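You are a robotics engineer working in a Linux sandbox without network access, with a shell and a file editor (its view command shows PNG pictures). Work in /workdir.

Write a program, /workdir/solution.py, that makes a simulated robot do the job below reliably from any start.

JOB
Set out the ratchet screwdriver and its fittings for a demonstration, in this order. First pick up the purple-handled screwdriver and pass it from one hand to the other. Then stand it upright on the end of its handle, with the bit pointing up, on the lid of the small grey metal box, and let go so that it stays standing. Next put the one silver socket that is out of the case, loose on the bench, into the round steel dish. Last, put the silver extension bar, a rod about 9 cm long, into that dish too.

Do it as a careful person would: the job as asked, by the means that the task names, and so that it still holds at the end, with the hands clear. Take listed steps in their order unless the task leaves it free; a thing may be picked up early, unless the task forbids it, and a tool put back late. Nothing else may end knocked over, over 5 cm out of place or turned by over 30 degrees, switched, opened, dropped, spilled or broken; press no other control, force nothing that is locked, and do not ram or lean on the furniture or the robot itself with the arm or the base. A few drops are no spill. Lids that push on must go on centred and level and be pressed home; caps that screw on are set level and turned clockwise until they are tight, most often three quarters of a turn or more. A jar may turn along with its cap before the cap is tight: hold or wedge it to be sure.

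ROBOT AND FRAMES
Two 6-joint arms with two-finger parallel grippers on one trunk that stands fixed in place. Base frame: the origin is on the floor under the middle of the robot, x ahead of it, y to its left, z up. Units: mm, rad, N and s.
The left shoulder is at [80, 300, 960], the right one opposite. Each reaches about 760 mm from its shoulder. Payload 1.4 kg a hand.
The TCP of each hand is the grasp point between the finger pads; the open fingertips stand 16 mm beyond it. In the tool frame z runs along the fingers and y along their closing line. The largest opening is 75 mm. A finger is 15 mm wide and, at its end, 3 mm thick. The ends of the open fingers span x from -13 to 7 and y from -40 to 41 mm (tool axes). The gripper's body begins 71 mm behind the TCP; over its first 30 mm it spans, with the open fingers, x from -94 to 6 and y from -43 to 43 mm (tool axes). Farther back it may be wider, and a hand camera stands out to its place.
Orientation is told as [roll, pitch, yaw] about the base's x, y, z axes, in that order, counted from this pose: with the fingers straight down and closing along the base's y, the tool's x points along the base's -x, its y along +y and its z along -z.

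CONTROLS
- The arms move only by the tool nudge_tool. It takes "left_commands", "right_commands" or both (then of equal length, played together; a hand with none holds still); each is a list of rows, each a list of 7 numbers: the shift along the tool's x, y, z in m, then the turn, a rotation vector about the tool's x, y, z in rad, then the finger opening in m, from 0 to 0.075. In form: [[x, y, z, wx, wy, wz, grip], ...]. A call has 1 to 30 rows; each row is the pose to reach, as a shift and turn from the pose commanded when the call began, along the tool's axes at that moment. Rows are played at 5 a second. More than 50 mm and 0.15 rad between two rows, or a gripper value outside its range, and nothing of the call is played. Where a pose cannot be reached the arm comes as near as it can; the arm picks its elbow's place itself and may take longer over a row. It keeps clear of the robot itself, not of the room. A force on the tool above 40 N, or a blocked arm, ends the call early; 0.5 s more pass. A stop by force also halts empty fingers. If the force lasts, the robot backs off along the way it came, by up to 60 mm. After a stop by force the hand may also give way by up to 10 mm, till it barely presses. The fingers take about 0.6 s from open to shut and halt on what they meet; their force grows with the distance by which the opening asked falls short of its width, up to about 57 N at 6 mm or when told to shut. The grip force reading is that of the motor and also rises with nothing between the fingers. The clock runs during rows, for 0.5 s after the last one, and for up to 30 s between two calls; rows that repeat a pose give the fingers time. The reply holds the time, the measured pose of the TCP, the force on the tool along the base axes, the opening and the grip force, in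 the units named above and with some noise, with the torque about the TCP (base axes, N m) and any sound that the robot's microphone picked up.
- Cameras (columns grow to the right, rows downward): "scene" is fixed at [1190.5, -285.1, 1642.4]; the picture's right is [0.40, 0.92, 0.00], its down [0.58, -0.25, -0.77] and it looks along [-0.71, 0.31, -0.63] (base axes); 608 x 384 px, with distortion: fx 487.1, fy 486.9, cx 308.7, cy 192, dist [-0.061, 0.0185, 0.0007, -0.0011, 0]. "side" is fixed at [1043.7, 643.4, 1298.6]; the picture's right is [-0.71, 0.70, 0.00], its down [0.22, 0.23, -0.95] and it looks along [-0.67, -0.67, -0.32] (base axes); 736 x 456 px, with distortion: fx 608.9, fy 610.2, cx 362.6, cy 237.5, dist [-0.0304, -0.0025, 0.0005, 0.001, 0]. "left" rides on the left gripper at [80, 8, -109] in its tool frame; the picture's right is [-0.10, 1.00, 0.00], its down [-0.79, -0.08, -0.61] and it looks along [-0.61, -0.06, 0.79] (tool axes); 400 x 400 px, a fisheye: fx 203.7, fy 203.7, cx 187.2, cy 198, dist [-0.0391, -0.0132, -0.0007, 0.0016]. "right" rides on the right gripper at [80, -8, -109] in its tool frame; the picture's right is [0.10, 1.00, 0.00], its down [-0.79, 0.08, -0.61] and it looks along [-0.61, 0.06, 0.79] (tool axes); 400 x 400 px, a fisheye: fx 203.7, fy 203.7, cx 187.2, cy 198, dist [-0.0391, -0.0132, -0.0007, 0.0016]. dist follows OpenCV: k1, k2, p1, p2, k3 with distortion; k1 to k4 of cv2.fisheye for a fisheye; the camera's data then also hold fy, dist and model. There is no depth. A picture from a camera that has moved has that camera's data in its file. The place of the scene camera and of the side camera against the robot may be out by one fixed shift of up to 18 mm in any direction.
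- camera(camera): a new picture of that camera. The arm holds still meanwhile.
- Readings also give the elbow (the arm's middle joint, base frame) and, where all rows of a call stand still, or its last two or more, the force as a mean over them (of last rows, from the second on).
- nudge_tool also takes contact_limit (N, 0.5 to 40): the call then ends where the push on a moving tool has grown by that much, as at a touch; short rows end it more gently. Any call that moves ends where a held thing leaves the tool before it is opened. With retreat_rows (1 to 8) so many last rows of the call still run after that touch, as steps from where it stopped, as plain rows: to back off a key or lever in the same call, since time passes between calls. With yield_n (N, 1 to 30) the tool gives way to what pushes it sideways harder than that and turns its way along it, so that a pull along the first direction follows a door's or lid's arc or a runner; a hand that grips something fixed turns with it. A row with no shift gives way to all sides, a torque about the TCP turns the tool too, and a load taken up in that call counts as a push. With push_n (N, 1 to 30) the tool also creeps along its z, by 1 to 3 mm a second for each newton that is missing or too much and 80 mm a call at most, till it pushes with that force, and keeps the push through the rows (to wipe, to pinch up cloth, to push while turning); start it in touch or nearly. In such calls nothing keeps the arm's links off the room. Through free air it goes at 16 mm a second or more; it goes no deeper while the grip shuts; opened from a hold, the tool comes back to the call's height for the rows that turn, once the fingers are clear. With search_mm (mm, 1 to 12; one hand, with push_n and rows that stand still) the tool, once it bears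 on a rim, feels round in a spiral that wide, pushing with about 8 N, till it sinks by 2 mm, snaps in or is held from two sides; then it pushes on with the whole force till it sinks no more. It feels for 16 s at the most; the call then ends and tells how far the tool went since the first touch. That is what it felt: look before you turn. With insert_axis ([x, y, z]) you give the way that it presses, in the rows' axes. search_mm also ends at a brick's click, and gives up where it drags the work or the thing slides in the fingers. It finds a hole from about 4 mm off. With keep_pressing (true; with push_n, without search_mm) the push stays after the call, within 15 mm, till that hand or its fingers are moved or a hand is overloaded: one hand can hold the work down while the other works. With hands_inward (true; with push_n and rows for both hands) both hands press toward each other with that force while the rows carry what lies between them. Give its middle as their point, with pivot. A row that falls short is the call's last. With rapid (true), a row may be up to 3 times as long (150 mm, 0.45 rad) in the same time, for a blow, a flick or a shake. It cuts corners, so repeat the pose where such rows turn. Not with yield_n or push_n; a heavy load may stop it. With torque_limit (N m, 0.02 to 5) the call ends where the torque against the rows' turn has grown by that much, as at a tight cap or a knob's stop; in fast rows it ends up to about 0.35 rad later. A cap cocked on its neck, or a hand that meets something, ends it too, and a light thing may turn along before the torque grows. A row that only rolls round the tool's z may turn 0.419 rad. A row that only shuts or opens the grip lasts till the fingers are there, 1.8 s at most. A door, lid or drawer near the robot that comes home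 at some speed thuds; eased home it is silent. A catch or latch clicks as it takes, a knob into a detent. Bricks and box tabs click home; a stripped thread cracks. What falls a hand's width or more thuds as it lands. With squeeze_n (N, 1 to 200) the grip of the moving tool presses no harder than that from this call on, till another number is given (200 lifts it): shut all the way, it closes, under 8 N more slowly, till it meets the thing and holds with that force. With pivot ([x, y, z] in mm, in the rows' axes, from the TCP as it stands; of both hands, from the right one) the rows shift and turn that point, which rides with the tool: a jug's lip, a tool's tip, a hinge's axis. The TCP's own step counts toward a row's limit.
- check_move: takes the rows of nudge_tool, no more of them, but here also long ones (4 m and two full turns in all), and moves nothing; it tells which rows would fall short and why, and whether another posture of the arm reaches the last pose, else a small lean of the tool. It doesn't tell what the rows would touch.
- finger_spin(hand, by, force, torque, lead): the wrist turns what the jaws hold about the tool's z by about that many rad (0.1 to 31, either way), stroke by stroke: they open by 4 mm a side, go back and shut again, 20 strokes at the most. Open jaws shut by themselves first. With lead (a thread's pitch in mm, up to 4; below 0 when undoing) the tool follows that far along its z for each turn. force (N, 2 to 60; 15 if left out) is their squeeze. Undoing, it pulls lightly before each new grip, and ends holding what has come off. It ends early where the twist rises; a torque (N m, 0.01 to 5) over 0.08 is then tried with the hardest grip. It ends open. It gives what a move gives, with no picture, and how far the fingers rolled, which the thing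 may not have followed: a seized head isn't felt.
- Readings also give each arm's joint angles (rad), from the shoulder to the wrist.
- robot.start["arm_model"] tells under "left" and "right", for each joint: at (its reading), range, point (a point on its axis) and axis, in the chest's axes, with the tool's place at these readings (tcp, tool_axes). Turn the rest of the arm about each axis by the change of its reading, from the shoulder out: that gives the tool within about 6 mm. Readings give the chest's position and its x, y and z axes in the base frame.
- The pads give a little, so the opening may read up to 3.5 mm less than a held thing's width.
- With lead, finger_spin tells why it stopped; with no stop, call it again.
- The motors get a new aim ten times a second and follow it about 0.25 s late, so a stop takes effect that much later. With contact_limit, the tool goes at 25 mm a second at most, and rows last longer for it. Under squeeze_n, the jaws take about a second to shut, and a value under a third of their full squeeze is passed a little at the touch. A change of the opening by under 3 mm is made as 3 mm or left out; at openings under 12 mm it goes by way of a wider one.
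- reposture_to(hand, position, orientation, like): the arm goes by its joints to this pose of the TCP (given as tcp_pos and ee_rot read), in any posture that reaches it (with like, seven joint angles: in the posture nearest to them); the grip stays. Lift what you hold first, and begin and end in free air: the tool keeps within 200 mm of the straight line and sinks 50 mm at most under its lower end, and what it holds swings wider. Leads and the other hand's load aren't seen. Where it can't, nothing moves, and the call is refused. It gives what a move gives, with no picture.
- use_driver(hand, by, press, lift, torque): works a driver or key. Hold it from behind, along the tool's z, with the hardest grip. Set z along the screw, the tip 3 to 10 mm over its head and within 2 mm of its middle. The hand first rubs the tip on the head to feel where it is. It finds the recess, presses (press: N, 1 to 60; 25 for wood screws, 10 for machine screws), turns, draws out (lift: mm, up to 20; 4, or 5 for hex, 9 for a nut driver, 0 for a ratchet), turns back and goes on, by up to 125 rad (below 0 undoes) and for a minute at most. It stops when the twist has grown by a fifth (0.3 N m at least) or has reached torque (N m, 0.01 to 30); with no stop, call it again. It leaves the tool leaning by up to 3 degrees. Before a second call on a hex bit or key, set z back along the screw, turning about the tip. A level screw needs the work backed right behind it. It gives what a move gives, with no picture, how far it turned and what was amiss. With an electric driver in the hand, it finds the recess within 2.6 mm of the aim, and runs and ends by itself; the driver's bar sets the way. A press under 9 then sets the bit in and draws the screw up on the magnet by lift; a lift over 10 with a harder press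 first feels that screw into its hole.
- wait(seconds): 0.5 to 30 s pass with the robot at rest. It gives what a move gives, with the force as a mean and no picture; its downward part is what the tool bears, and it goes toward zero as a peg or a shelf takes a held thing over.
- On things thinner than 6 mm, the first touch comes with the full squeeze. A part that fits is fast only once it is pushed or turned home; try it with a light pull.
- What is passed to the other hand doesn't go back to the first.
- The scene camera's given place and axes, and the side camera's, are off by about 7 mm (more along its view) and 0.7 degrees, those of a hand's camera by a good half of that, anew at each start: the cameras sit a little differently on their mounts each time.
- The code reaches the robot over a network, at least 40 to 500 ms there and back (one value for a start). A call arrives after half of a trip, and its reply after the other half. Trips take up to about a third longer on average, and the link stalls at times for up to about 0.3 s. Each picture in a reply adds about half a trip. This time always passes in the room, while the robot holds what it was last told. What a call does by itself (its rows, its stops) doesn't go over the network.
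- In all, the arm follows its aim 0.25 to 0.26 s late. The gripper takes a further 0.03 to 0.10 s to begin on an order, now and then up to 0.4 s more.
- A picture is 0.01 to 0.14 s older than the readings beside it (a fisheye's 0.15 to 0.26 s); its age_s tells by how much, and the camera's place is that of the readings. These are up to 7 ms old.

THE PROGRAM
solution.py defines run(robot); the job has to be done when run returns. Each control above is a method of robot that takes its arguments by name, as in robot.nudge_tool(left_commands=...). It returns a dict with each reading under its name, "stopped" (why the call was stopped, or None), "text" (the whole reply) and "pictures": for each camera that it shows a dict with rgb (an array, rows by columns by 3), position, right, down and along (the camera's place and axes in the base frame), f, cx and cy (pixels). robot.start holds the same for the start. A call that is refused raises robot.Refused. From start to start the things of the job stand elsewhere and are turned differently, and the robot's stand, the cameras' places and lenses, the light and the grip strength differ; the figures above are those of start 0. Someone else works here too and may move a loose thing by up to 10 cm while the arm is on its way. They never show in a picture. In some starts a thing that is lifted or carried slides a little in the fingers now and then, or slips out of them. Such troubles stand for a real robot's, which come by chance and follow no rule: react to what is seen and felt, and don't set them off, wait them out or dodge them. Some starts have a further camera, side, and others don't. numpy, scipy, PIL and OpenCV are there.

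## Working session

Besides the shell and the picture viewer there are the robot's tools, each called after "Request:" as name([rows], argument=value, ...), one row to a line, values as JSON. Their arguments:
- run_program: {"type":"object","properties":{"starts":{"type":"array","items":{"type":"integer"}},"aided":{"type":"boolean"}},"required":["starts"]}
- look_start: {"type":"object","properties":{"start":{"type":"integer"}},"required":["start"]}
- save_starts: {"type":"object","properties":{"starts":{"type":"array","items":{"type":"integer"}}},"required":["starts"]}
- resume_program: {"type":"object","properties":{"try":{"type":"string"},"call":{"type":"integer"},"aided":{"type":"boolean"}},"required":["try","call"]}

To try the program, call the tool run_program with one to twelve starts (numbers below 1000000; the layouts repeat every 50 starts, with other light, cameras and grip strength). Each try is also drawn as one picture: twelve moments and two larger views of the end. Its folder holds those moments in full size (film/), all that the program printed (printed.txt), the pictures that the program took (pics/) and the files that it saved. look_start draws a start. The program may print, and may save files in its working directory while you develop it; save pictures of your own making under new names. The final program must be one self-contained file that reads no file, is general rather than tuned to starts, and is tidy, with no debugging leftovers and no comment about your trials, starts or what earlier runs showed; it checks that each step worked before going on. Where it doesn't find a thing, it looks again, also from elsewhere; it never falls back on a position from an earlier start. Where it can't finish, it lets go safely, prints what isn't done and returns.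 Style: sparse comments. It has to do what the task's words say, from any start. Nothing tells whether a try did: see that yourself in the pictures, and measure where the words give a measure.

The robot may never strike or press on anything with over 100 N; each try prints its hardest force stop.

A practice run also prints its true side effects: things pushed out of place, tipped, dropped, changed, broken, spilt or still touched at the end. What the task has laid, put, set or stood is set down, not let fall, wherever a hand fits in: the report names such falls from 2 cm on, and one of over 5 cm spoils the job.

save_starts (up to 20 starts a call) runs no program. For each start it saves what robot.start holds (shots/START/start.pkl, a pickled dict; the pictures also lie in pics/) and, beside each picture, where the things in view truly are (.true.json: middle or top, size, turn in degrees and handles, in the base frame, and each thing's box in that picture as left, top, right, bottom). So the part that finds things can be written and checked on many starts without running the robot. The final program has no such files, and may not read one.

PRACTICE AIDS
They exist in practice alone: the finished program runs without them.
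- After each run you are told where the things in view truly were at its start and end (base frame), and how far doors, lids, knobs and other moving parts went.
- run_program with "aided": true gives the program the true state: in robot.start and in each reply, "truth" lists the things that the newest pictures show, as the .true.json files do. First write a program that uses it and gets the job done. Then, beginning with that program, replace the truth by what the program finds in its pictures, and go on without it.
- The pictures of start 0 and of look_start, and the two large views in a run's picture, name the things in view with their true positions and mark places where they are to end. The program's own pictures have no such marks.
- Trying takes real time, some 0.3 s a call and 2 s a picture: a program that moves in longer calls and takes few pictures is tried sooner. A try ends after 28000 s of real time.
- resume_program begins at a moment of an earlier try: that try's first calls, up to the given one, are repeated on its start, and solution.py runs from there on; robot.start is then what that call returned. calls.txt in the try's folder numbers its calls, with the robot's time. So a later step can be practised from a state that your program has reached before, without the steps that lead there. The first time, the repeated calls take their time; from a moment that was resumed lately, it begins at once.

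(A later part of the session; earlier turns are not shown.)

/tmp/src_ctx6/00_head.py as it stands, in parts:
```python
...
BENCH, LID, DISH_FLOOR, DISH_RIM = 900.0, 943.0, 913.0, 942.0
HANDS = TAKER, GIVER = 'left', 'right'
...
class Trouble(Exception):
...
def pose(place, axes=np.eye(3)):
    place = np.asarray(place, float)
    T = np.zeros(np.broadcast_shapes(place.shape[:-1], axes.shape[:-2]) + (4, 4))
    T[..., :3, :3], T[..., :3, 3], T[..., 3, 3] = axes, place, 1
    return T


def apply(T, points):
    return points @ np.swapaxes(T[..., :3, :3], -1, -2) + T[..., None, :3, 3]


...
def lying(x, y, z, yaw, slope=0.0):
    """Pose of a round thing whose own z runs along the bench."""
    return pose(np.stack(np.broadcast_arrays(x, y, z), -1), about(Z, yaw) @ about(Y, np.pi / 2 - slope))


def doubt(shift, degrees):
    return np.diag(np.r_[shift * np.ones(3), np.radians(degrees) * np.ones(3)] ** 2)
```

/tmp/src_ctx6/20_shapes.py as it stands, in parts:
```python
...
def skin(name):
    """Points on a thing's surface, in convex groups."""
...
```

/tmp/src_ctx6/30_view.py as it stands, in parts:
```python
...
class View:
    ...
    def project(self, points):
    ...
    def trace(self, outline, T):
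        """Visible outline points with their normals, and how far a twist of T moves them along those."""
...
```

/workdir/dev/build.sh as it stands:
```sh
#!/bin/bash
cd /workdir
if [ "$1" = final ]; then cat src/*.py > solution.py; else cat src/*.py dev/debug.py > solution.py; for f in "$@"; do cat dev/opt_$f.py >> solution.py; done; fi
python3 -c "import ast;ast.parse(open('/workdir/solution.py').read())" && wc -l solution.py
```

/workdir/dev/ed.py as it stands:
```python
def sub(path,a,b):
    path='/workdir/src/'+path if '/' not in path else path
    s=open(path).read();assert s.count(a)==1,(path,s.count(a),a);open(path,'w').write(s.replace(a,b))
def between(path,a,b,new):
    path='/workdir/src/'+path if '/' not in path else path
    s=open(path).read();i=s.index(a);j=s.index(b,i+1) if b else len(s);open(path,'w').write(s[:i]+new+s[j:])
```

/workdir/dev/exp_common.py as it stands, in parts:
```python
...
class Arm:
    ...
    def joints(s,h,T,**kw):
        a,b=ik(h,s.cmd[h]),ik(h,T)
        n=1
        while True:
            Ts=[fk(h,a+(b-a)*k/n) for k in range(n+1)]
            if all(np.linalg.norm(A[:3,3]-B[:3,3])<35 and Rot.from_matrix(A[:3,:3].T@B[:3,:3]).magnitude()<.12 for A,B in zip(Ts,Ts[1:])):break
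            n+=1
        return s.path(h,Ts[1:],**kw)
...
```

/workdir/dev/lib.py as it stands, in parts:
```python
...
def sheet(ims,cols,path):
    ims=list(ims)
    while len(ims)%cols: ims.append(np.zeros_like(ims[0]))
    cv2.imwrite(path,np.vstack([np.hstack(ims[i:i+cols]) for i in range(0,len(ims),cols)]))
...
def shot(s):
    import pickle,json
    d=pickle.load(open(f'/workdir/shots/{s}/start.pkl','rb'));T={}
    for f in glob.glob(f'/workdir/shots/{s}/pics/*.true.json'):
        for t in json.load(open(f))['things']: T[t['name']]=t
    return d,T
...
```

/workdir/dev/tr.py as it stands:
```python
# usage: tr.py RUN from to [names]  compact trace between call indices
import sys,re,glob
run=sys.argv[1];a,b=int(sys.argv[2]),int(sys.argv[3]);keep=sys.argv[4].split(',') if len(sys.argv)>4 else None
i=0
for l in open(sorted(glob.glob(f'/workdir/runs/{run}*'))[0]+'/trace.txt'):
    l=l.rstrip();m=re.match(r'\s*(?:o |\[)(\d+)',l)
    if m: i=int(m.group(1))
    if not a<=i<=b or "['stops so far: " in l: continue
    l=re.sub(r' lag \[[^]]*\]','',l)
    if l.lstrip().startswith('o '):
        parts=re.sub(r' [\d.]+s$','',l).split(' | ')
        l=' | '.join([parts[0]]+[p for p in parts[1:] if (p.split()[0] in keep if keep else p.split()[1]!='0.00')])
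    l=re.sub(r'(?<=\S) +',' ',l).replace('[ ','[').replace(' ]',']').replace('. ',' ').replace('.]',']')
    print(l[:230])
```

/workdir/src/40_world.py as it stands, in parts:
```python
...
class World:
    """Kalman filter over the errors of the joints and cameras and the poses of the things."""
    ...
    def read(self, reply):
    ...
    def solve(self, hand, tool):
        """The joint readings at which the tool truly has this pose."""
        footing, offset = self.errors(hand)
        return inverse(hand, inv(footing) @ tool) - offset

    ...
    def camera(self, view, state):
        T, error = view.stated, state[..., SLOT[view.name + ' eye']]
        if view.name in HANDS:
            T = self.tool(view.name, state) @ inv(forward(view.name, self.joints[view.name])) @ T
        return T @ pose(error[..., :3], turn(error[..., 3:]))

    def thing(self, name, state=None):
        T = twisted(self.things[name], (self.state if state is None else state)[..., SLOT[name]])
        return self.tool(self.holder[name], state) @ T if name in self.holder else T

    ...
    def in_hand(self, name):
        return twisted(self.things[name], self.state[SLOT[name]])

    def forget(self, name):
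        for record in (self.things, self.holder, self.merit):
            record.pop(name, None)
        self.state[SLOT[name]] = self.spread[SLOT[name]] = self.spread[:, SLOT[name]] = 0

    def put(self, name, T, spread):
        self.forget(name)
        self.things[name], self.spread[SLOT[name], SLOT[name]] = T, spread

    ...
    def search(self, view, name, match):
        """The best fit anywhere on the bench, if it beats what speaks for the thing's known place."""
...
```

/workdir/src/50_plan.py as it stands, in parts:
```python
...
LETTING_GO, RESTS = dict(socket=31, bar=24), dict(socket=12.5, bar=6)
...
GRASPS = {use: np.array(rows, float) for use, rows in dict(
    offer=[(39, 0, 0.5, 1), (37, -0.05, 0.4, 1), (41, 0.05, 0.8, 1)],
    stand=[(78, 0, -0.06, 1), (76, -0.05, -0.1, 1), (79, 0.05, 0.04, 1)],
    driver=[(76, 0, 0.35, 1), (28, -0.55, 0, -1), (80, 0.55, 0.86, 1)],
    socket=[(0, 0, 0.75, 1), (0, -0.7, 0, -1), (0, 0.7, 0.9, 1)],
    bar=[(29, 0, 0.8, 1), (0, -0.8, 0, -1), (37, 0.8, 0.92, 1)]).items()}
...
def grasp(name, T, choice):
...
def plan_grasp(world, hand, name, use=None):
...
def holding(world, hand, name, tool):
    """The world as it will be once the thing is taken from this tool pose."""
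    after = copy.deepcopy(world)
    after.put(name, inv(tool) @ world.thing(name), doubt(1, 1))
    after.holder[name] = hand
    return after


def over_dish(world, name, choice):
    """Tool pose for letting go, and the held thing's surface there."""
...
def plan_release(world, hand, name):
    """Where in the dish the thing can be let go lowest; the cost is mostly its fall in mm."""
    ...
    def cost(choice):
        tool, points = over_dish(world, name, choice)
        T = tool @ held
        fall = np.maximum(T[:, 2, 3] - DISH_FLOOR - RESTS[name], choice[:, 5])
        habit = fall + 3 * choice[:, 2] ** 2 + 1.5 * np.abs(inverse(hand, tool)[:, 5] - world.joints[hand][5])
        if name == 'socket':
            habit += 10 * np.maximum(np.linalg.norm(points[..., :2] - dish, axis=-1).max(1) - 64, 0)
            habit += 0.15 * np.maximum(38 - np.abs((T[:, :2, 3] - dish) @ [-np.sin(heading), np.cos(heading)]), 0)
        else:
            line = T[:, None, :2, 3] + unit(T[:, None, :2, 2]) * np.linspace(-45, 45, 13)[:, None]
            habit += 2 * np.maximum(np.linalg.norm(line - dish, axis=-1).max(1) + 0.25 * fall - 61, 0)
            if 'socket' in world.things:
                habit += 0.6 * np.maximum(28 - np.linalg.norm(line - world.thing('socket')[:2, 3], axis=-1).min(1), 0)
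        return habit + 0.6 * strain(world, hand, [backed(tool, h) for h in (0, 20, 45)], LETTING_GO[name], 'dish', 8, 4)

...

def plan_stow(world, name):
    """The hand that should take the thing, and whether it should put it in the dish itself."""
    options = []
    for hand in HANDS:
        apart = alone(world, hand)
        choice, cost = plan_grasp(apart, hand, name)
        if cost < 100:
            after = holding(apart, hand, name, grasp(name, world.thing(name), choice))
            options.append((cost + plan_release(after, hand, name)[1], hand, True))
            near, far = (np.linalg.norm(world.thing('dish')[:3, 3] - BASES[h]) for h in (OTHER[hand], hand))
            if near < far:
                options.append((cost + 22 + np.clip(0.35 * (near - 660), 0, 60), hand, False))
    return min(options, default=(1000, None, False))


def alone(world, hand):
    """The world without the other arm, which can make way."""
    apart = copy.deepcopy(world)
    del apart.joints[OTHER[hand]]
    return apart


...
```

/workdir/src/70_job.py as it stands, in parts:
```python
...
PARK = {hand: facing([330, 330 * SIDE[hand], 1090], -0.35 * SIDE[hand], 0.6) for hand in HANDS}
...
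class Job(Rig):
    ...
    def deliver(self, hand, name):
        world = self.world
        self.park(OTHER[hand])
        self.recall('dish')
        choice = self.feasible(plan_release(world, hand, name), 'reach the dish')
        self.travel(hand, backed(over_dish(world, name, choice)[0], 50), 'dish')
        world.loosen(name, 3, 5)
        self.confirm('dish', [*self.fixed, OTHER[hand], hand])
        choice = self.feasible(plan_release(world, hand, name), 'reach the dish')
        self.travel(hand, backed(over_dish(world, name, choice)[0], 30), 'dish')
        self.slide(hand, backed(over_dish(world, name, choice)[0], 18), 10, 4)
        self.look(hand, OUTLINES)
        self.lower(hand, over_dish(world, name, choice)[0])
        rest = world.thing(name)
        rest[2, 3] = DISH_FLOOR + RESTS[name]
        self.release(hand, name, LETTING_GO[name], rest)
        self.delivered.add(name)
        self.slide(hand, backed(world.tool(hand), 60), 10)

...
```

```bash
cd /workdir; n=$(grep -n "Trouble" runs/022_start124/trace.txt | head -1 | cut -d: -f1); sed -n "$((n-22)),$((n+8))p" runs/022_start124/trace.txt | grep -v "stops so far: n" | cut -c1-260
```

```text
   o 129 side | box 0.60 [ 1.   0.7 -0.2] | dish 0.78 [1.8 1.2 0.2] 0.1s
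  * novelty 0.118
[129 t212] stow bar
 [129 t212] stowed bar
 [129 t212] dish_pictures
  o 130 scene | box 0.66 [ 1.   0.7 -0.2] | dish 0.82 [1.8 1.2 0.2] 0.1s
  o 131 side | box 0.62 [ 1.   0.7 -0.2] | dish 0.78 [1.8 1.2 0.2] 0.1s
 [131 t212] find bar
  o 132 scene | box 0.66 [ 1.   0.7 -0.2] | dish 0.82 [1.8 1.2 0.2] | bar 0.59 [ 0.5  0.5 -0.2] 0.4s
  o 133 side | box 0.57 [ 1.   0.7 -0.3] | dish 0.78 [1.8 1.2 0.2] | bar 0.59 [ 0.5  0.5 -0.2] 0.5s
 * plan_stow 3.3 left True
 [133 t212] pick left bar dish
  . clasp left 36 -> 35.6
  * plan_grasp [28.88  0.    0.87  0.64] 1.5
  . travel left x2 to [569. -18. 978.] err [-0.4  4.3  3.7] [ 0.2 -0.1 -0. ] lag [-0.2  1.  -0.9  0.7  0.3 -0.2] w 35.6 F [-2.  2. -0.]
  o 137 left | box 0.00 [ 1.   0.7 -0.3] | dish 0.75 [1.9 1.3 0.2] | driver 0.00 [-0.   1.3  0.8] tilt[ 0.4 -0.8] true[0. 0.] z943.5 | bar 0.73 [ 0.6  0.4 -0.2] | socket 0.00 [ 0.3  1.6 -1. ] 0.3s
  . slide left x1 to [575. -18. 960.] err [-1.4  0.9  2.3] [-0.1  0.1 -0. ] lag [-0.3  1.5 -1.3  0.4  0.1 -0.2] w 35.6 F [-1.  1.  2.]
  . slide left x1 to [580. -18. 944.] err [-1.1 -1.5  1.6] [-0.3  0.  -0. ] lag [-0.1  1.6 -1.1  0.2  0.1  0.1] w 35.6 F [-2.  1.  0.]
  o 140 left | box 0.00 [ 1.   0.7 -0.3] | dish 0.57 [1.9 1.3 0.3] | driver 0.00 [-0.   1.3  0.8] tilt[ 0.4 -0.8] true[0. 0.] z943.5 | bar 0.76 [ 0.6  0.4 -0.2] | socket 0.00 [ 0.3  1.6 -1. ] 0.3s
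  . slide left x2 to [585. -18. 927.] err [ 0.4 -0.9 -1.4] [ 0.1  0.1 -0.1] lag [ 0.3  0.3  1.2 -1.1  0.2  0.2] w 35.6 F [ 1. -1.  1.]
  o 143 left | box 0.00 [ 1.   0.7 -0.3] | dish 0.00 [1.9 1.3 0.3] | driver 0.00 [-0.   1.3  0.8] tilt[ 0.4 -0.8] true[0. 0.] z943.5 | bar 0.69 [ 0.7  0.3 -0.2] | socket 0.00 [ 0.3  1.6 -1. ] 0.3s
   TEXT stopped in row 3 (left hand): the force on the tool passed its limit at 40 N (the readings are from after the stop); the commanded pose is now the measured one ['stopped in row 3 (left hand): the force on the tool passed its limit at 40 N (the readings
Trouble: the left arm was halted: stopped in row 3 (left hand): the force on the tool passed its limit at 40 N (the readings are from after the stop); the commanded pose is now the measured one.
[144 t234] clear
 . clasp left 36 -> 35.6
 . slide left x1 to [569. -20. 973.] err [  0.5   2.1 -13.3] [ 0.7  1.1 -0.2] lag [-0.3 -0.6 -1.3  0.7 -0.4 -0.4] w 35.6 F [ 0.  0. -2.]
 . travel left x1 to [ 330.  330. 1090.] err [-1.3 -2.   9.5] [ 0.1 -1.1  0.2] lag [ 0.1 -0.3  0.2 -0.1 -0.5  0.3] w 35.6 F [ 2. -0.  2.]
[149 t247] stow bar
 [149 t247] stowed bar
 [149 t247] find bar
  o 150 scene | box 0.67 [ 1.   0.7 -0.3] | dish 0.82 [1.9 1.3 0.3] | bar 0.65 [ 0.6  0.4 -0.2] 0.4s
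```

```bash
cd /workdir; OMP_NUM_THREADS=1 python3 - <<'EOF'
exec(open('dev/lib.py').read())
import pickle
log,worlds=pickle.load(open('runs/022_start103/log.pkl','rb'));ims=[]
for i in (142,149,150,152):
    j,c,v=[x for x in worlds if x[0]==i][-1];w=World();vars(w).update(v)
    view=View(c,log[i][2]['pictures'][c]);view.camera=w.camera(view,w.state)
    u=view.project(np.array([[770,45,935.]]))[0];k=5 if c not in HANDS else 2.5
    im=cv2.resize(view.lens['rgb'][:,:,::-1],None,fx=k,fy=k,interpolation=cv2.INTER_CUBIC)
    ims.append(cv2.getRectSubPix(im,(400,400),tuple(map(float,u*k))))
    print([ (t['name'],t['centre'],t.get('tilt')) for t in log[i][2]['truth'] if t['name'] in('extension bar',)])
sheet(ims,2,'/tmp/show.png')
log,worlds=pickle.load(open('runs/022_start124/log.pkl','rb'))
for i in (141,142,144,145):
    n,kw,r=log[i];print(i,n,np.array(kw['left_commands'])[:,:6]*[1000,1000,1000,57,57,57]);print(r['left_tcp_pos'],r['left_ee_rot'],r['left_wrist_force'],r['left_moment'],r['left_joint angles'])
print(log[144][2]['text'])
EOF
```

```text
[('extension bar', [746.0, 14.0, 956.0], 92)]
[('extension bar', [763.0, 39.0, 934.0], 113)]
[('extension bar', [763.0, 39.0, 934.0], 113)]
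[('extension bar', [763.0, 39.0, 934.0], 113)]
141 nudge_tool [[ 3.    0.71  6.06 -0.08  0.02  0.08]
 [ 6.    1.42 12.12 -0.15  0.05  0.16]
 [ 9.    2.13 18.18 -0.23  0.07  0.24]
 [ 9.    2.13 18.18 -0.23  0.07  0.24]
 [ 9.    2.13 18.18 -0.23  0.07  0.24]]
[588.7, -16.3, 915.6] [-0.005, -0.779, -0.016] [-0.3, 0.3, 1.8] [-0.01, 0.02, 0.02] [0.616, 1.023, 0.0, 0.691, 0.742, 1.972, 0.452]
142 nudge_tool [[-1.36  3.72  0.18 -0.04 -0.12 -0.22]
 [-1.36  3.72  0.18 -0.04 -0.12 -0.22]
 [-1.36  3.72  0.18 -0.04 -0.12 -0.22]]
[590.3, -13.5, 915.0] [-0.005, -0.779, -0.014] [0.7, -1.3, 1.2] [0.05, 0.03, 0.05] [0.611, 1.023, 0.0, 0.693, 0.74, 1.972, 0.45]
144 nudge_tool [[ 1.84  0.81  3.71 -0.   -0.03 -0.07]
 [ 3.67  1.62  7.43 -0.   -0.07 -0.14]
 [ 3.67  1.62  7.43 -0.   -0.07 -0.14]
 [ 3.67  1.62  7.43 -0.   -0.07 -0.14]]
[591.6, -14.4, 907.1] [-0.012, -0.785, -0.009] [1.8, -1.4, 1.7] [0.0, -0.01, 0.02] [0.611, 1.014, 0.0, 0.744, 0.689, 1.972, 0.45]
145 nudge_tool [[ 0. -0.  0.  0.  0. -0.]
 [ 0. -0.  0.  0.  0. -0.]
 [ 0. -0.  0.  0.  0. -0.]]
[591.6, -14.4, 907.2] [-0.012, -0.785, -0.009] [3.2, -2.4, 1.2] [-0.01, 0.01, -0.01] [0.611, 1.014, 0.0, 0.744, 0.689, 1.972, 0.45]
time: 233.9
left_tcp_pos: [591.6, -14.4, 907.1]
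left_ee_rot: [-0.012, -0.785, -0.009]
left_wrist_force: [1.8, -1.4, 1.7]
left_moment: [0.0, -0.01, 0.02]
left_grip_width: 35.6
left_grip_force: 0.0
left_joint angles: [0.611, 1.014, 0.0, 0.744, 0.689, 1.972, 0.45]
left_elbow: [260.0, 159.9, 1098.9]
right_tcp_pos: [334.8, -331.4, 1095.8]
right_ee_rot: [-0.112, -0.635, 0.504]
right_wrist_force: [-1.3, -0.1, -1.8]
right_moment: [0.02, -0.03, -0.05]
right_grip_width: 74.9
right_grip_force: 0.2
right_joint angles: [-0.211, -0.284, 0.0, 1.672, 1.18, 1.264, -0.588]
right_elbow: [7.0, -289.0, 1213.1]
left joints allow a turn about the tool's z of: [2.443, -1.571]
chest position: [-0.2, -0.1, 959.9]
chest axes: [[1.0, 0.0, 0.0001], [0.0, 1.0, 0.0], [-0.0001, 0.0, 1.0]]
stops so far: 1, the hardest at 40 N
stopped in row 3 (left hand): the force on the tool passed its limit at 40 N (the readings are from after the stop); the commanded pose is now the measured one
```

View /tmp/show.png

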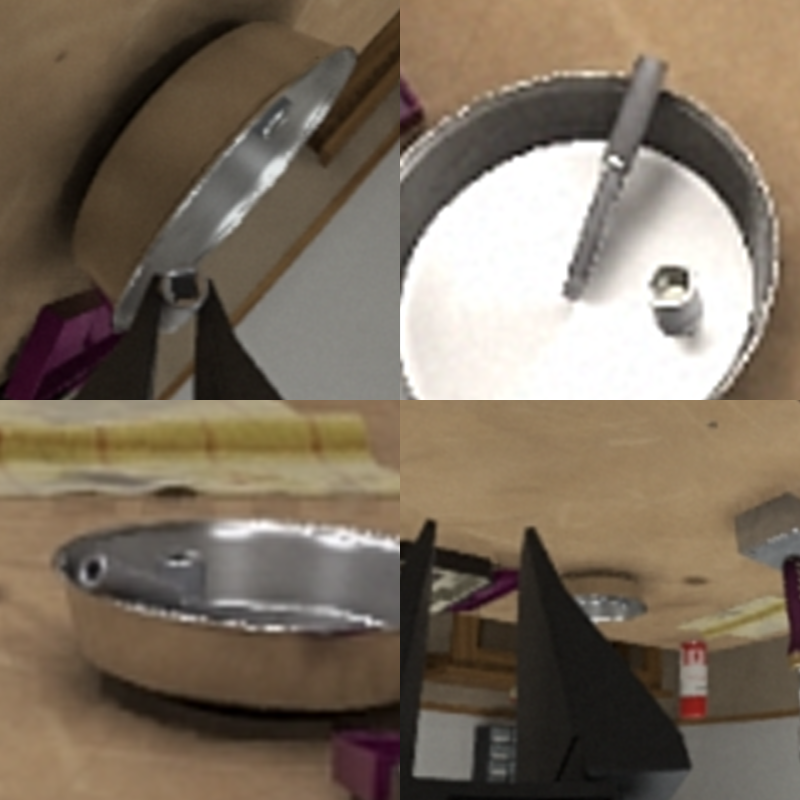

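```bash
cd /workdir; python3 dev/tr.py 022_start124 150 175 bar | cut -c1-150 | head -24; OMP_NUM_THREADS=1 python3 - <<'EOF'
exec(open('dev/lib.py').read())
import pickle
log,worlds=pickle.load(open('runs/022_start124/log.pkl','rb'))
for i in range(156,172):
    n,kw,r=log[i]
    if n=='nudge_tool': print(i,(np.array(kw['left_commands'])[-1]*[1000,1000,1000,57,57,57,1000]).round(1),r['left_tcp_pos'],r['left_ee_rot'],r['left_wrist_force'],r['left_joint angles'][3:5])
# how high above the bench were gripped sockets/bars relative to the tool: force at the last slide before each seize
import re
F=[]
for f in sorted(glob.glob('runs/02[12]*/trace.txt')+glob.glob('runs/01[78]*/trace.txt')):
    L=open(f).read().split('\n')
    for k,l in enumerate(L):
        if 'seize' in l and ' bar' in l:
            m=re.search(r'slide (\w+) x(\d).*?err \[([^]]*)\].*F \[([^]]*)\]',L[k-1])
            if m: F.append((int(m.group(2)),float(m.group(3).split()[2]),float(m.group(4).split()[2])))
print(np.array(F).T.round(1))
EOF
```

```text
  o 150 scene | bar 0.65 [0.6 0.4 -0.2]
  o 151 side | bar 0.58 [0.6 0.4 -0.2]
 * plan_stow 3.1 left True
 [151 t247] pick left bar dish
   clasp left 36 -> 35.6
  * plan_grasp [28.93 0 0.88 0.33] 1.4
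   travel left x2 to [569 -18 978] err [1.6 4.6 4.8] [0.4 -0.9 0.3] w 35.6 F [0 1 1]
  o 155 left | bar 0.71 [0.6 0.4 -0.2]
   slide left x4 to [575 -18 960] err [-0.5 0.2 -5] [0.3 0.7 -0] w 35.6 F [-2 1 -2]
   slide left x4 to [580 -18 944] err [0.3 -0.4 1.9] [-0.1 -0.1 0] w 35.6 F [-0 -2 1]
  o 164 left | bar 0.68 [0.6 0.4 -0.2]
   slide left x4 to [585 -18 927] err [1 -0.6 -2.8] [-0 0.1 0] w 35.6 F [3 -3 1]
  o 169 left | bar 0.62 [0.6 0.4 -0.2]
   slide left x2 to [587 -18 918] err [0 -0.8 0.2] [-0.2 -0.2 -0] w 35.6 F [3 -3 1]
  [171 t278] seize left bar dish
    clasp left 0 -> 10.4
   slide left x2 to [569 -19 978] err [-0.4 0.2 2.2] [0.1 -0.1 0.1] w 10.4 F [4 -3 -0]
  o 175 left | bar 0.00 [-1.5 0 0.7]
 [175 t283] deliver left bar
  [175 t283] recall dish
156 [14.6 -6.4 18.2  0.5  0.9  0.  36. ] [579.4, -13.6, 955.9] [-0.012, -0.792, -0.009] [-0.3, 0.2, 2.2] [0.635, 0.84]
157 [ 4.8  0.3  5.1 -0.1  0.5  0.2 36. ] [579.2, -14.1, 942.5] [0.001, -0.77, -0.023] [-2.6, 1.6, 0.4] [0.63, 0.843]
158 [-4.8  0.7 -4.4  0.1 -0.7 -0.3 36. ] [579.4, -14.2, 939.1] [0.002, -0.77, -0.021] [-1.1, 0.6, -1.2] [0.649, 0.827]
159 [-6.9  0.8 -7.   0.2 -0.7 -0.3 36. ] [579.0, -13.1, 944.1] [0.0, -0.77, -0.019] [-1.7, 1.2, -2.4] [0.627, 0.848]
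160 [ 4.  -0.2 11.6  0.2 -0.7 -0.2 36. ] [583.5, -15.8, 937.6] [-0.021, -0.792, -0.003] [3.3, -2.7, 2.1] [0.703, 0.763]
161 [ 2.8  2.4  3.7 -0.4  0.5  0.4 36. ] [584.0, -14.3, 937.8] [-0.018, -0.789, -0.009] [0.0, -0.6, 0.0] [0.695, 0.771]
162 [ 3.2  1.   3.5 -0.4  0.4  0.2 36. ] [584.9, -14.1, 938.1] [-0.012, -0.787, -0.011] [-5.2, 1.9, -0.8] [0.667, 0.789]
163 [ 4.1  0.7  3.1 -0.2  0.2  0.1 36. ] [584.6, -13.8, 934.9] [-0.009, -0.785, -0.012] [-0.3, -1.9, 1.0] [0.682, 0.778]
165 [ 9.5  2.3 17.9 -0.2  0.2  0.  36. ] [589.0, -10.9, 918.5] [-0.005, -0.787, -0.013] [-0.2, -0.7, 1.8] [0.749, 0.71]
166 [ 0.9 -0.8  3.3 -0.   0.3 -0.  36. ] [589.0, -10.6, 909.1] [0.012, -0.77, -0.022] [-5.5, 3.0, -1.0] [0.716, 0.731]
167 [-5.8 -1.1 -3.5  0.6 -0.7 -0.4 36. ] [592.4, -11.9, 914.3] [-0.007, -0.78, -0.011] [-3.2, 1.9, -0.1] [0.696, 0.733]
168 [ 0.3  0.1 -2.1 -0.1 -0.1  0.1 36. ] [591.7, -12.4, 912.8] [-0.005, -0.78, -0.012] [2.8, -3.0, 0.8] [0.707, 0.726]
170 [ 2.5  1.1  5.   0.  -0.2 -0.1 36. ] [591.8, -11.5, 907.4] [-0.003, -0.779, -0.012] [3.2, -3.5, 1.5] [0.731, 0.705]
171 [-1.2  0.1  1.2  0.1 -0.2 -0.1 36. ] [593.6, -12.2, 907.5] [-0.012, -0.787, -0.007] [2.8, -3.0, 0.6] [0.744, 0.684]
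[[ 2.   2.   2.   2.   1.   2.   1.   1.   1.   1.   2.   1.   1.   2.   1.   2.   2.   3.   2.   2.   1.   2.   2.   1.   2.   2.   3.   2.   2.   1.   3.   2.   1.
   2.   2.   1.   1.   3.   3.   2.   2.   2.   2.   3.   1.   2. ]
 [-0.6 -0.1 -0.1 -0.4  0.7  0.7  0.5  0.7  0.4  0.1 -1.  -0.2  0.4  0.2  0.  -0.3  0.2  2.8  0.7 -0.  -0.6 -0.3 -0.3  1.2  0.1  0.1 -1.6 -0.3 -1.  -0.3  0.5  0.4  0.4
   0.3 -0.1  0.9 -0.4 -0.4 -0.9  0.1  0.4 -1.  -0.3  0.3 -0.5  0.2]
 [ 1.   1.   2.   2.   3.   3.   4.   1.   4.   3.  -1.   3.   3.   1.   1.   3.   4.   2.   1.   0.   2.   0.   1.   4.   3.   2.   0.   4.   3.   2.   0.   1.   2.
   2.  -0.   3.   1.   2.  -1.   3.   3.   1.  -2.   1.   2.   1. ]]
```

```bash
cd /workdir; cat > dev/t_far.py <<'EOF'
# release plan against dish distance
exec(open('dev/lib.py').read())
d,T=shot(0);w=World();w.read(d)
for h in HANDS: w.joints[h]=w.solve(h,PARK[h])
for name,P,c in (('bar',lying(560,200,905.8,-.2,-.03),(29,0,.8,1)),('bar',lying(560,200,905.8,-.2,-.03),(37,0,.88,1)),('socket',pose([560,200,912.5]),(0,-.2,.75,1)),('socket',pose([560,200,912.5]),(0,-.2,.92,1))):
    line=f'{name} {c}'
    for D in (700,730,750,770,790,810,830):
        w.put('dish',pose([60+D*np.cos(.3),300-D*np.sin(.3),900]),doubt(1,1));w.put(name,P,doubt(1,1))
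        a=alone(w,'left');t=grasp(name,P,np.array(c,float));a.joints['left']=a.solve('left',t);u=holding(a,'left',name,t);ch,v=plan_release(u,'left',name)
        tool,pts=over_dish(u,name,ch);Q=tool@u.in_hand(name)
        line+=f'\n   D{D} cost {v:.0f} fall {Q[2,3]-DISH_FLOOR-RESTS[name]:.0f} r {np.linalg.norm(pts[:,:2]-w.thing("dish")[:2,3],axis=1).max():.0f} slope {np.degrees(np.arcsin(Q[2,2])):.0f} {ch.round(2)}'
        w.forget(name)
    print(line,flush=True)
EOF
OMP_NUM_THREADS=1 python3 dev/t_far.py
```

```text
bar (29, 0, 0.8, 1)
   D700 cost 6 fall 5 r 48 slope 6 [-0.34  0.91  0.    3.44  0.67  0.  ]
   D730 cost 18 fall 17 r 49 slope 12 [-0.26  1.01  0.04 -2.16  5.72  8.07]
   D750 cost 29 fall 22 r 54 slope -10 [ -0.5    0.99   1.2  -19.53 -10.66  15.57]
   D770 cost 35 fall 28 r 54 slope -7 [ -0.1    1.07  -1.19 -14.68  16.89  24.08]
   D790 cost 42 fall 34 r 53 slope -1 [ -0.13   1.21  -1.2  -12.14  17.22  34.24]
   D810 cost 55 fall 42 r 54 slope 9 [ -0.52   1.37   1.11 -22.83  -7.98  35.62]
   D830 cost 80 fall 18 r 85 slope 0 [ -0.09   1.24  -1.2  -45.17  30.68  17.87]
bar (37, 0, 0.88, 1)
   D700 cost 3 fall 2 r 53 slope 1 [-0.3   0.9   0.01  8.   -1.73  1.26]
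   D730 cost 16 fall 16 r 47 slope 7 [-0.33  1.    0.02  2.66  2.6  10.24]
   D750 cost 25 fall 24 r 54 slope 10 [ -0.38   1.05  -0.07 -10.24  -3.94  16.65]
   D770 cost 32 fall 24 r 52 slope -10 [ -0.43   1.06   1.2  -19.34 -10.31  17.99]
   D790 cost 40 fall 34 r 52 slope -3 [ -0.48   1.18   1.14 -18.3   -8.36  33.3 ]
   D810 cost 65 fall 10 r 84 slope -9 [ -0.48   1.08   1.19 -50.22   1.35   4.31]
   D830 cost 71 fall 14 r 84 slope -2 [ -0.45   1.22   1.18 -51.53  -4.14  13.8 ]
socket (0, -0.2, 0.75, 1)
   D700 cost 3 fall 2 r 45 slope 76 [-0.13  0.98  0.14 -3.65 35.45  0.  ]
   D730 cost 11 fall 9 r 53 slope 71 [ -0.32   1.03  -0.24 -39.07 -18.93   6.45]
   D750 cost 17 fall 12 r 60 slope 72 [ -0.34   1.05   0.11 -38.53  29.65  10.3 ]
   D770 cost 26 fall 23 r 63 slope 57 [ -0.3    1.17  -0.48 -49.32 -16.16  20.82]
   D790 cost 35 fall 30 r 64 slope 49 [ -0.36   1.24   0.65 -38.93  32.98  26.74]
   D810 cost 42 fall 35 r 63 slope 37 [ -0.55   1.35   0.84 -47.53   1.33  32.59]
   D830 cost 96 fall 35 r 68 slope 22 [ -0.53   1.4    1.2  -50.84  14.24  35.51]
socket (0, -0.2, 0.92, 1)
   D700 cost 2 fall 1 r 48 slope 80 [ -0.51   0.98  -0.2  -27.34 -25.28   0.  ]
   D730 cost 11 fall 9 r 54 slope 74 [ -0.3    1.04   0.3  -16.14  40.73   7.19]
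   D750 cost 17 fall 14 r 60 slope 77 [ -0.31   1.07  -0.21 -48.96 -13.47  12.34]
   D770 cost 27 fall 23 r 63 slope 65 [ -0.41   1.16  -0.43 -52.83  -6.85  20.2 ]
   D790 cost 33 fall 30 r 64 slope 49 [ -0.24   1.26  -0.72 -50.46 -18.24  26.72]
   D810 cost 41 fall 34 r 64 slope 40 [ -0.38   1.34   0.86 -41.85  29.1   31.49]
   D830 cost 99 fall 37 r 68 slope 23 [ -0.05   1.4   -1.2  -52.19  11.98  36.  ]
```

```bash
cd /workdir; cat > /tmp/e.py <<'EOF'
exec(open('dev/ed.py').read())
P='src/50_plan.py';J='src/70_job.py'
sub(P,"""        if name == 'socket':
            habit += 10 * np.maximum(np.linalg.norm(points[..., :2] - dish, axis=-1).max(1) - 64, 0)
""","""        habit += 12 * np.maximum(np.linalg.norm(points[..., :2] - dish, axis=-1).max(1) - 64, 0)
        if name == 'socket':
""")
between(P,"def plan_stow(","def alone(",'''def plan_stow(world, name):
    """The hand that should take the thing, and whether it should put it in the dish itself."""
    taking, placing = {}, {}
    for hand in HANDS:
        apart = alone(world, hand)
        choice, taking[hand] = plan_grasp(apart, hand, name)
        tool = grasp(name, world.thing(name), choice if taking[hand] < 100 else GRASPS[name][0])
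        placing[hand] = plan_release(holding(apart, hand, name, tool), hand, name)[1]
    return min(((taking[first] + placing[last] + 12 * (first != last), first, first == last)
                for first in HANDS for last in HANDS if taking[first] < 100), default=(1000, None, False))


''')
sub(J,"""        rest = world.thing(name)
        rest[2, 3] = DISH_FLOOR + RESTS[name]
""","""        rest = world.thing(name)
        if cdist(apply(rest, np.vstack(skin(name)))[:, :2], world.thing('dish')[None, :2, 3]).max() > 72:
            raise Trouble(f'the {name} is not within the rim of the dish')
        rest[2, 3] = DISH_FLOOR + RESTS[name]
""")
EOF
python3 /tmp/e.py; dev/build.sh; export OMP_NUM_THREADS=1; python3 dev/t_all.py 2 $(seq 0 14) > /tmp/a1.txt & python3 dev/t_all.py 2 $(seq 15 29) > /tmp/a2.txt; wait; cat /tmp/a1.txt /tmp/a2.txt | sed 's/drv.*stand//'
```

```text
1732 solution.py
 0  (0, 0) 1 | l 0 rel 1 fall 1 | l 10 rel 1 fall 1
 1  (0, 0) 2 | l 0 rel 0 fall 0 | l 0 rel 1 fall 1
 2  (0, 0) 1 | l 1 rel 3 fall 2 | l 5 rel 10 fall 9
 3  (0, 0) 1 | l 0 rel 27 fall 25 | r 0 > 4 l rel 37 fall 31
 4  (26, -10) 1 | l 0 rel 22 fall 21 | l 4 rel 27 fall 20
 5  (0, 0) 1 | l 0 rel 2 fall 1 | l 1 rel 2 fall 1
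 6  (0, 0) 1 | l 0 rel 14 fall 12 | r 0 > 4 l rel 27 fall 25
 7  (0, 0) 1 | l 10 rel 0 fall 0 | l 1 rel 1 fall 1
 8  (0, 0) 1 | r 1 > 0 l rel 2 fall 2 | r 0 > 4 l rel 8 fall 7
 9  (0, 0) 1 | l 0 rel 0 fall 0 | r 0 > 4 l rel 1 fall 1
10  (0, 0) 1 | l 0 rel 0 fall 0 | l 0 rel 1 fall 1
11  (0, 0) 1 | l 0 rel 7 fall 6 | l 8 rel 16 fall 15
12  (-26, 10) 1 | l 0 rel 29 fall 24 | l 0 rel 43 fall 35
13  (0, 0) 1 | l 1 rel 9 fall 7 | r 0 rel 30 fall 22
14  (0, 0) 1 | l 3 rel 27 fall 26 | l 1 rel 35 fall 28
15  (0, 0) 2 | l 0 rel 2 fall 0 | l 0 rel 4 fall 2
16  (-26, 10) 1 | l 0 rel 6 fall 4 | l 1 rel 6 fall 4
17  (0, 0) 1 | l 0 rel 0 fall 0 | r 0 rel 10 fall 8
18  (0, 0) 1 | l 0 rel 4 fall 2 | r 0 > 4 l rel 12 fall 11
19  (0, 0) 1 | l 0 rel 6 fall 2 | l 4 rel 18 fall 11
20  (0, 0) 1 | l 0 rel 0 fall 0 | r 0 > 4 l rel 1 fall 1
21  (0, 0) 1 | l 0 rel 1 fall 1 | r 0 > 3 l rel 2 fall 1
22  (0, 0) 1 | l 0 rel 0 fall 0 | l 0 rel 1 fall 1
23  (0, 0) 1 | l 0 rel 2 fall 2 | r 0 rel 13 fall 11
24  (0, 0) 1 | l 2 rel 1 fall 1 | l 1 rel 1 fall 1
25  (0, 0) 1 | r 0 rel 23 fall 21 | r 0 rel 33 fall 25
26  (26, -10) 1 | l 0 rel 9 fall 8 | l 1 rel 19 fall 17
27  (0, 0) 1 | l 0 rel 1 fall 0 | r 0 rel 8 fall 7
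28  (0, 0) 1 | l 0 rel 7 fall 4 | l 0 rel 24 fall 22
29  (0, 0) 1 | l 0 rel 1 fall 0 | l 1 rel 2 fall 1
```

```bash
cd /workdir; ls; wc -l src/*.py; cat dev/build.sh
```

```text
dev
pics
runs
shots
solution.py
src
start0
   84 src/00_head.py
   75 src/10_arm.py
  128 src/20_shapes.py
  237 src/30_view.py
  257 src/40_world.py
  335 src/50_plan.py
  115 src/60_rig.py
  391 src/70_job.py
 1622 total
#!/bin/bash
cd /workdir
if [ "$1" = final ]; then cat src/*.py > solution.py; else cat src/*.py dev/debug.py > solution.py; for f in "$@"; do cat dev/opt_$f.py >> solution.py; done; fi
python3 -c "import ast;ast.parse(open('/workdir/solution.py').read())" && wc -l solution.py
```

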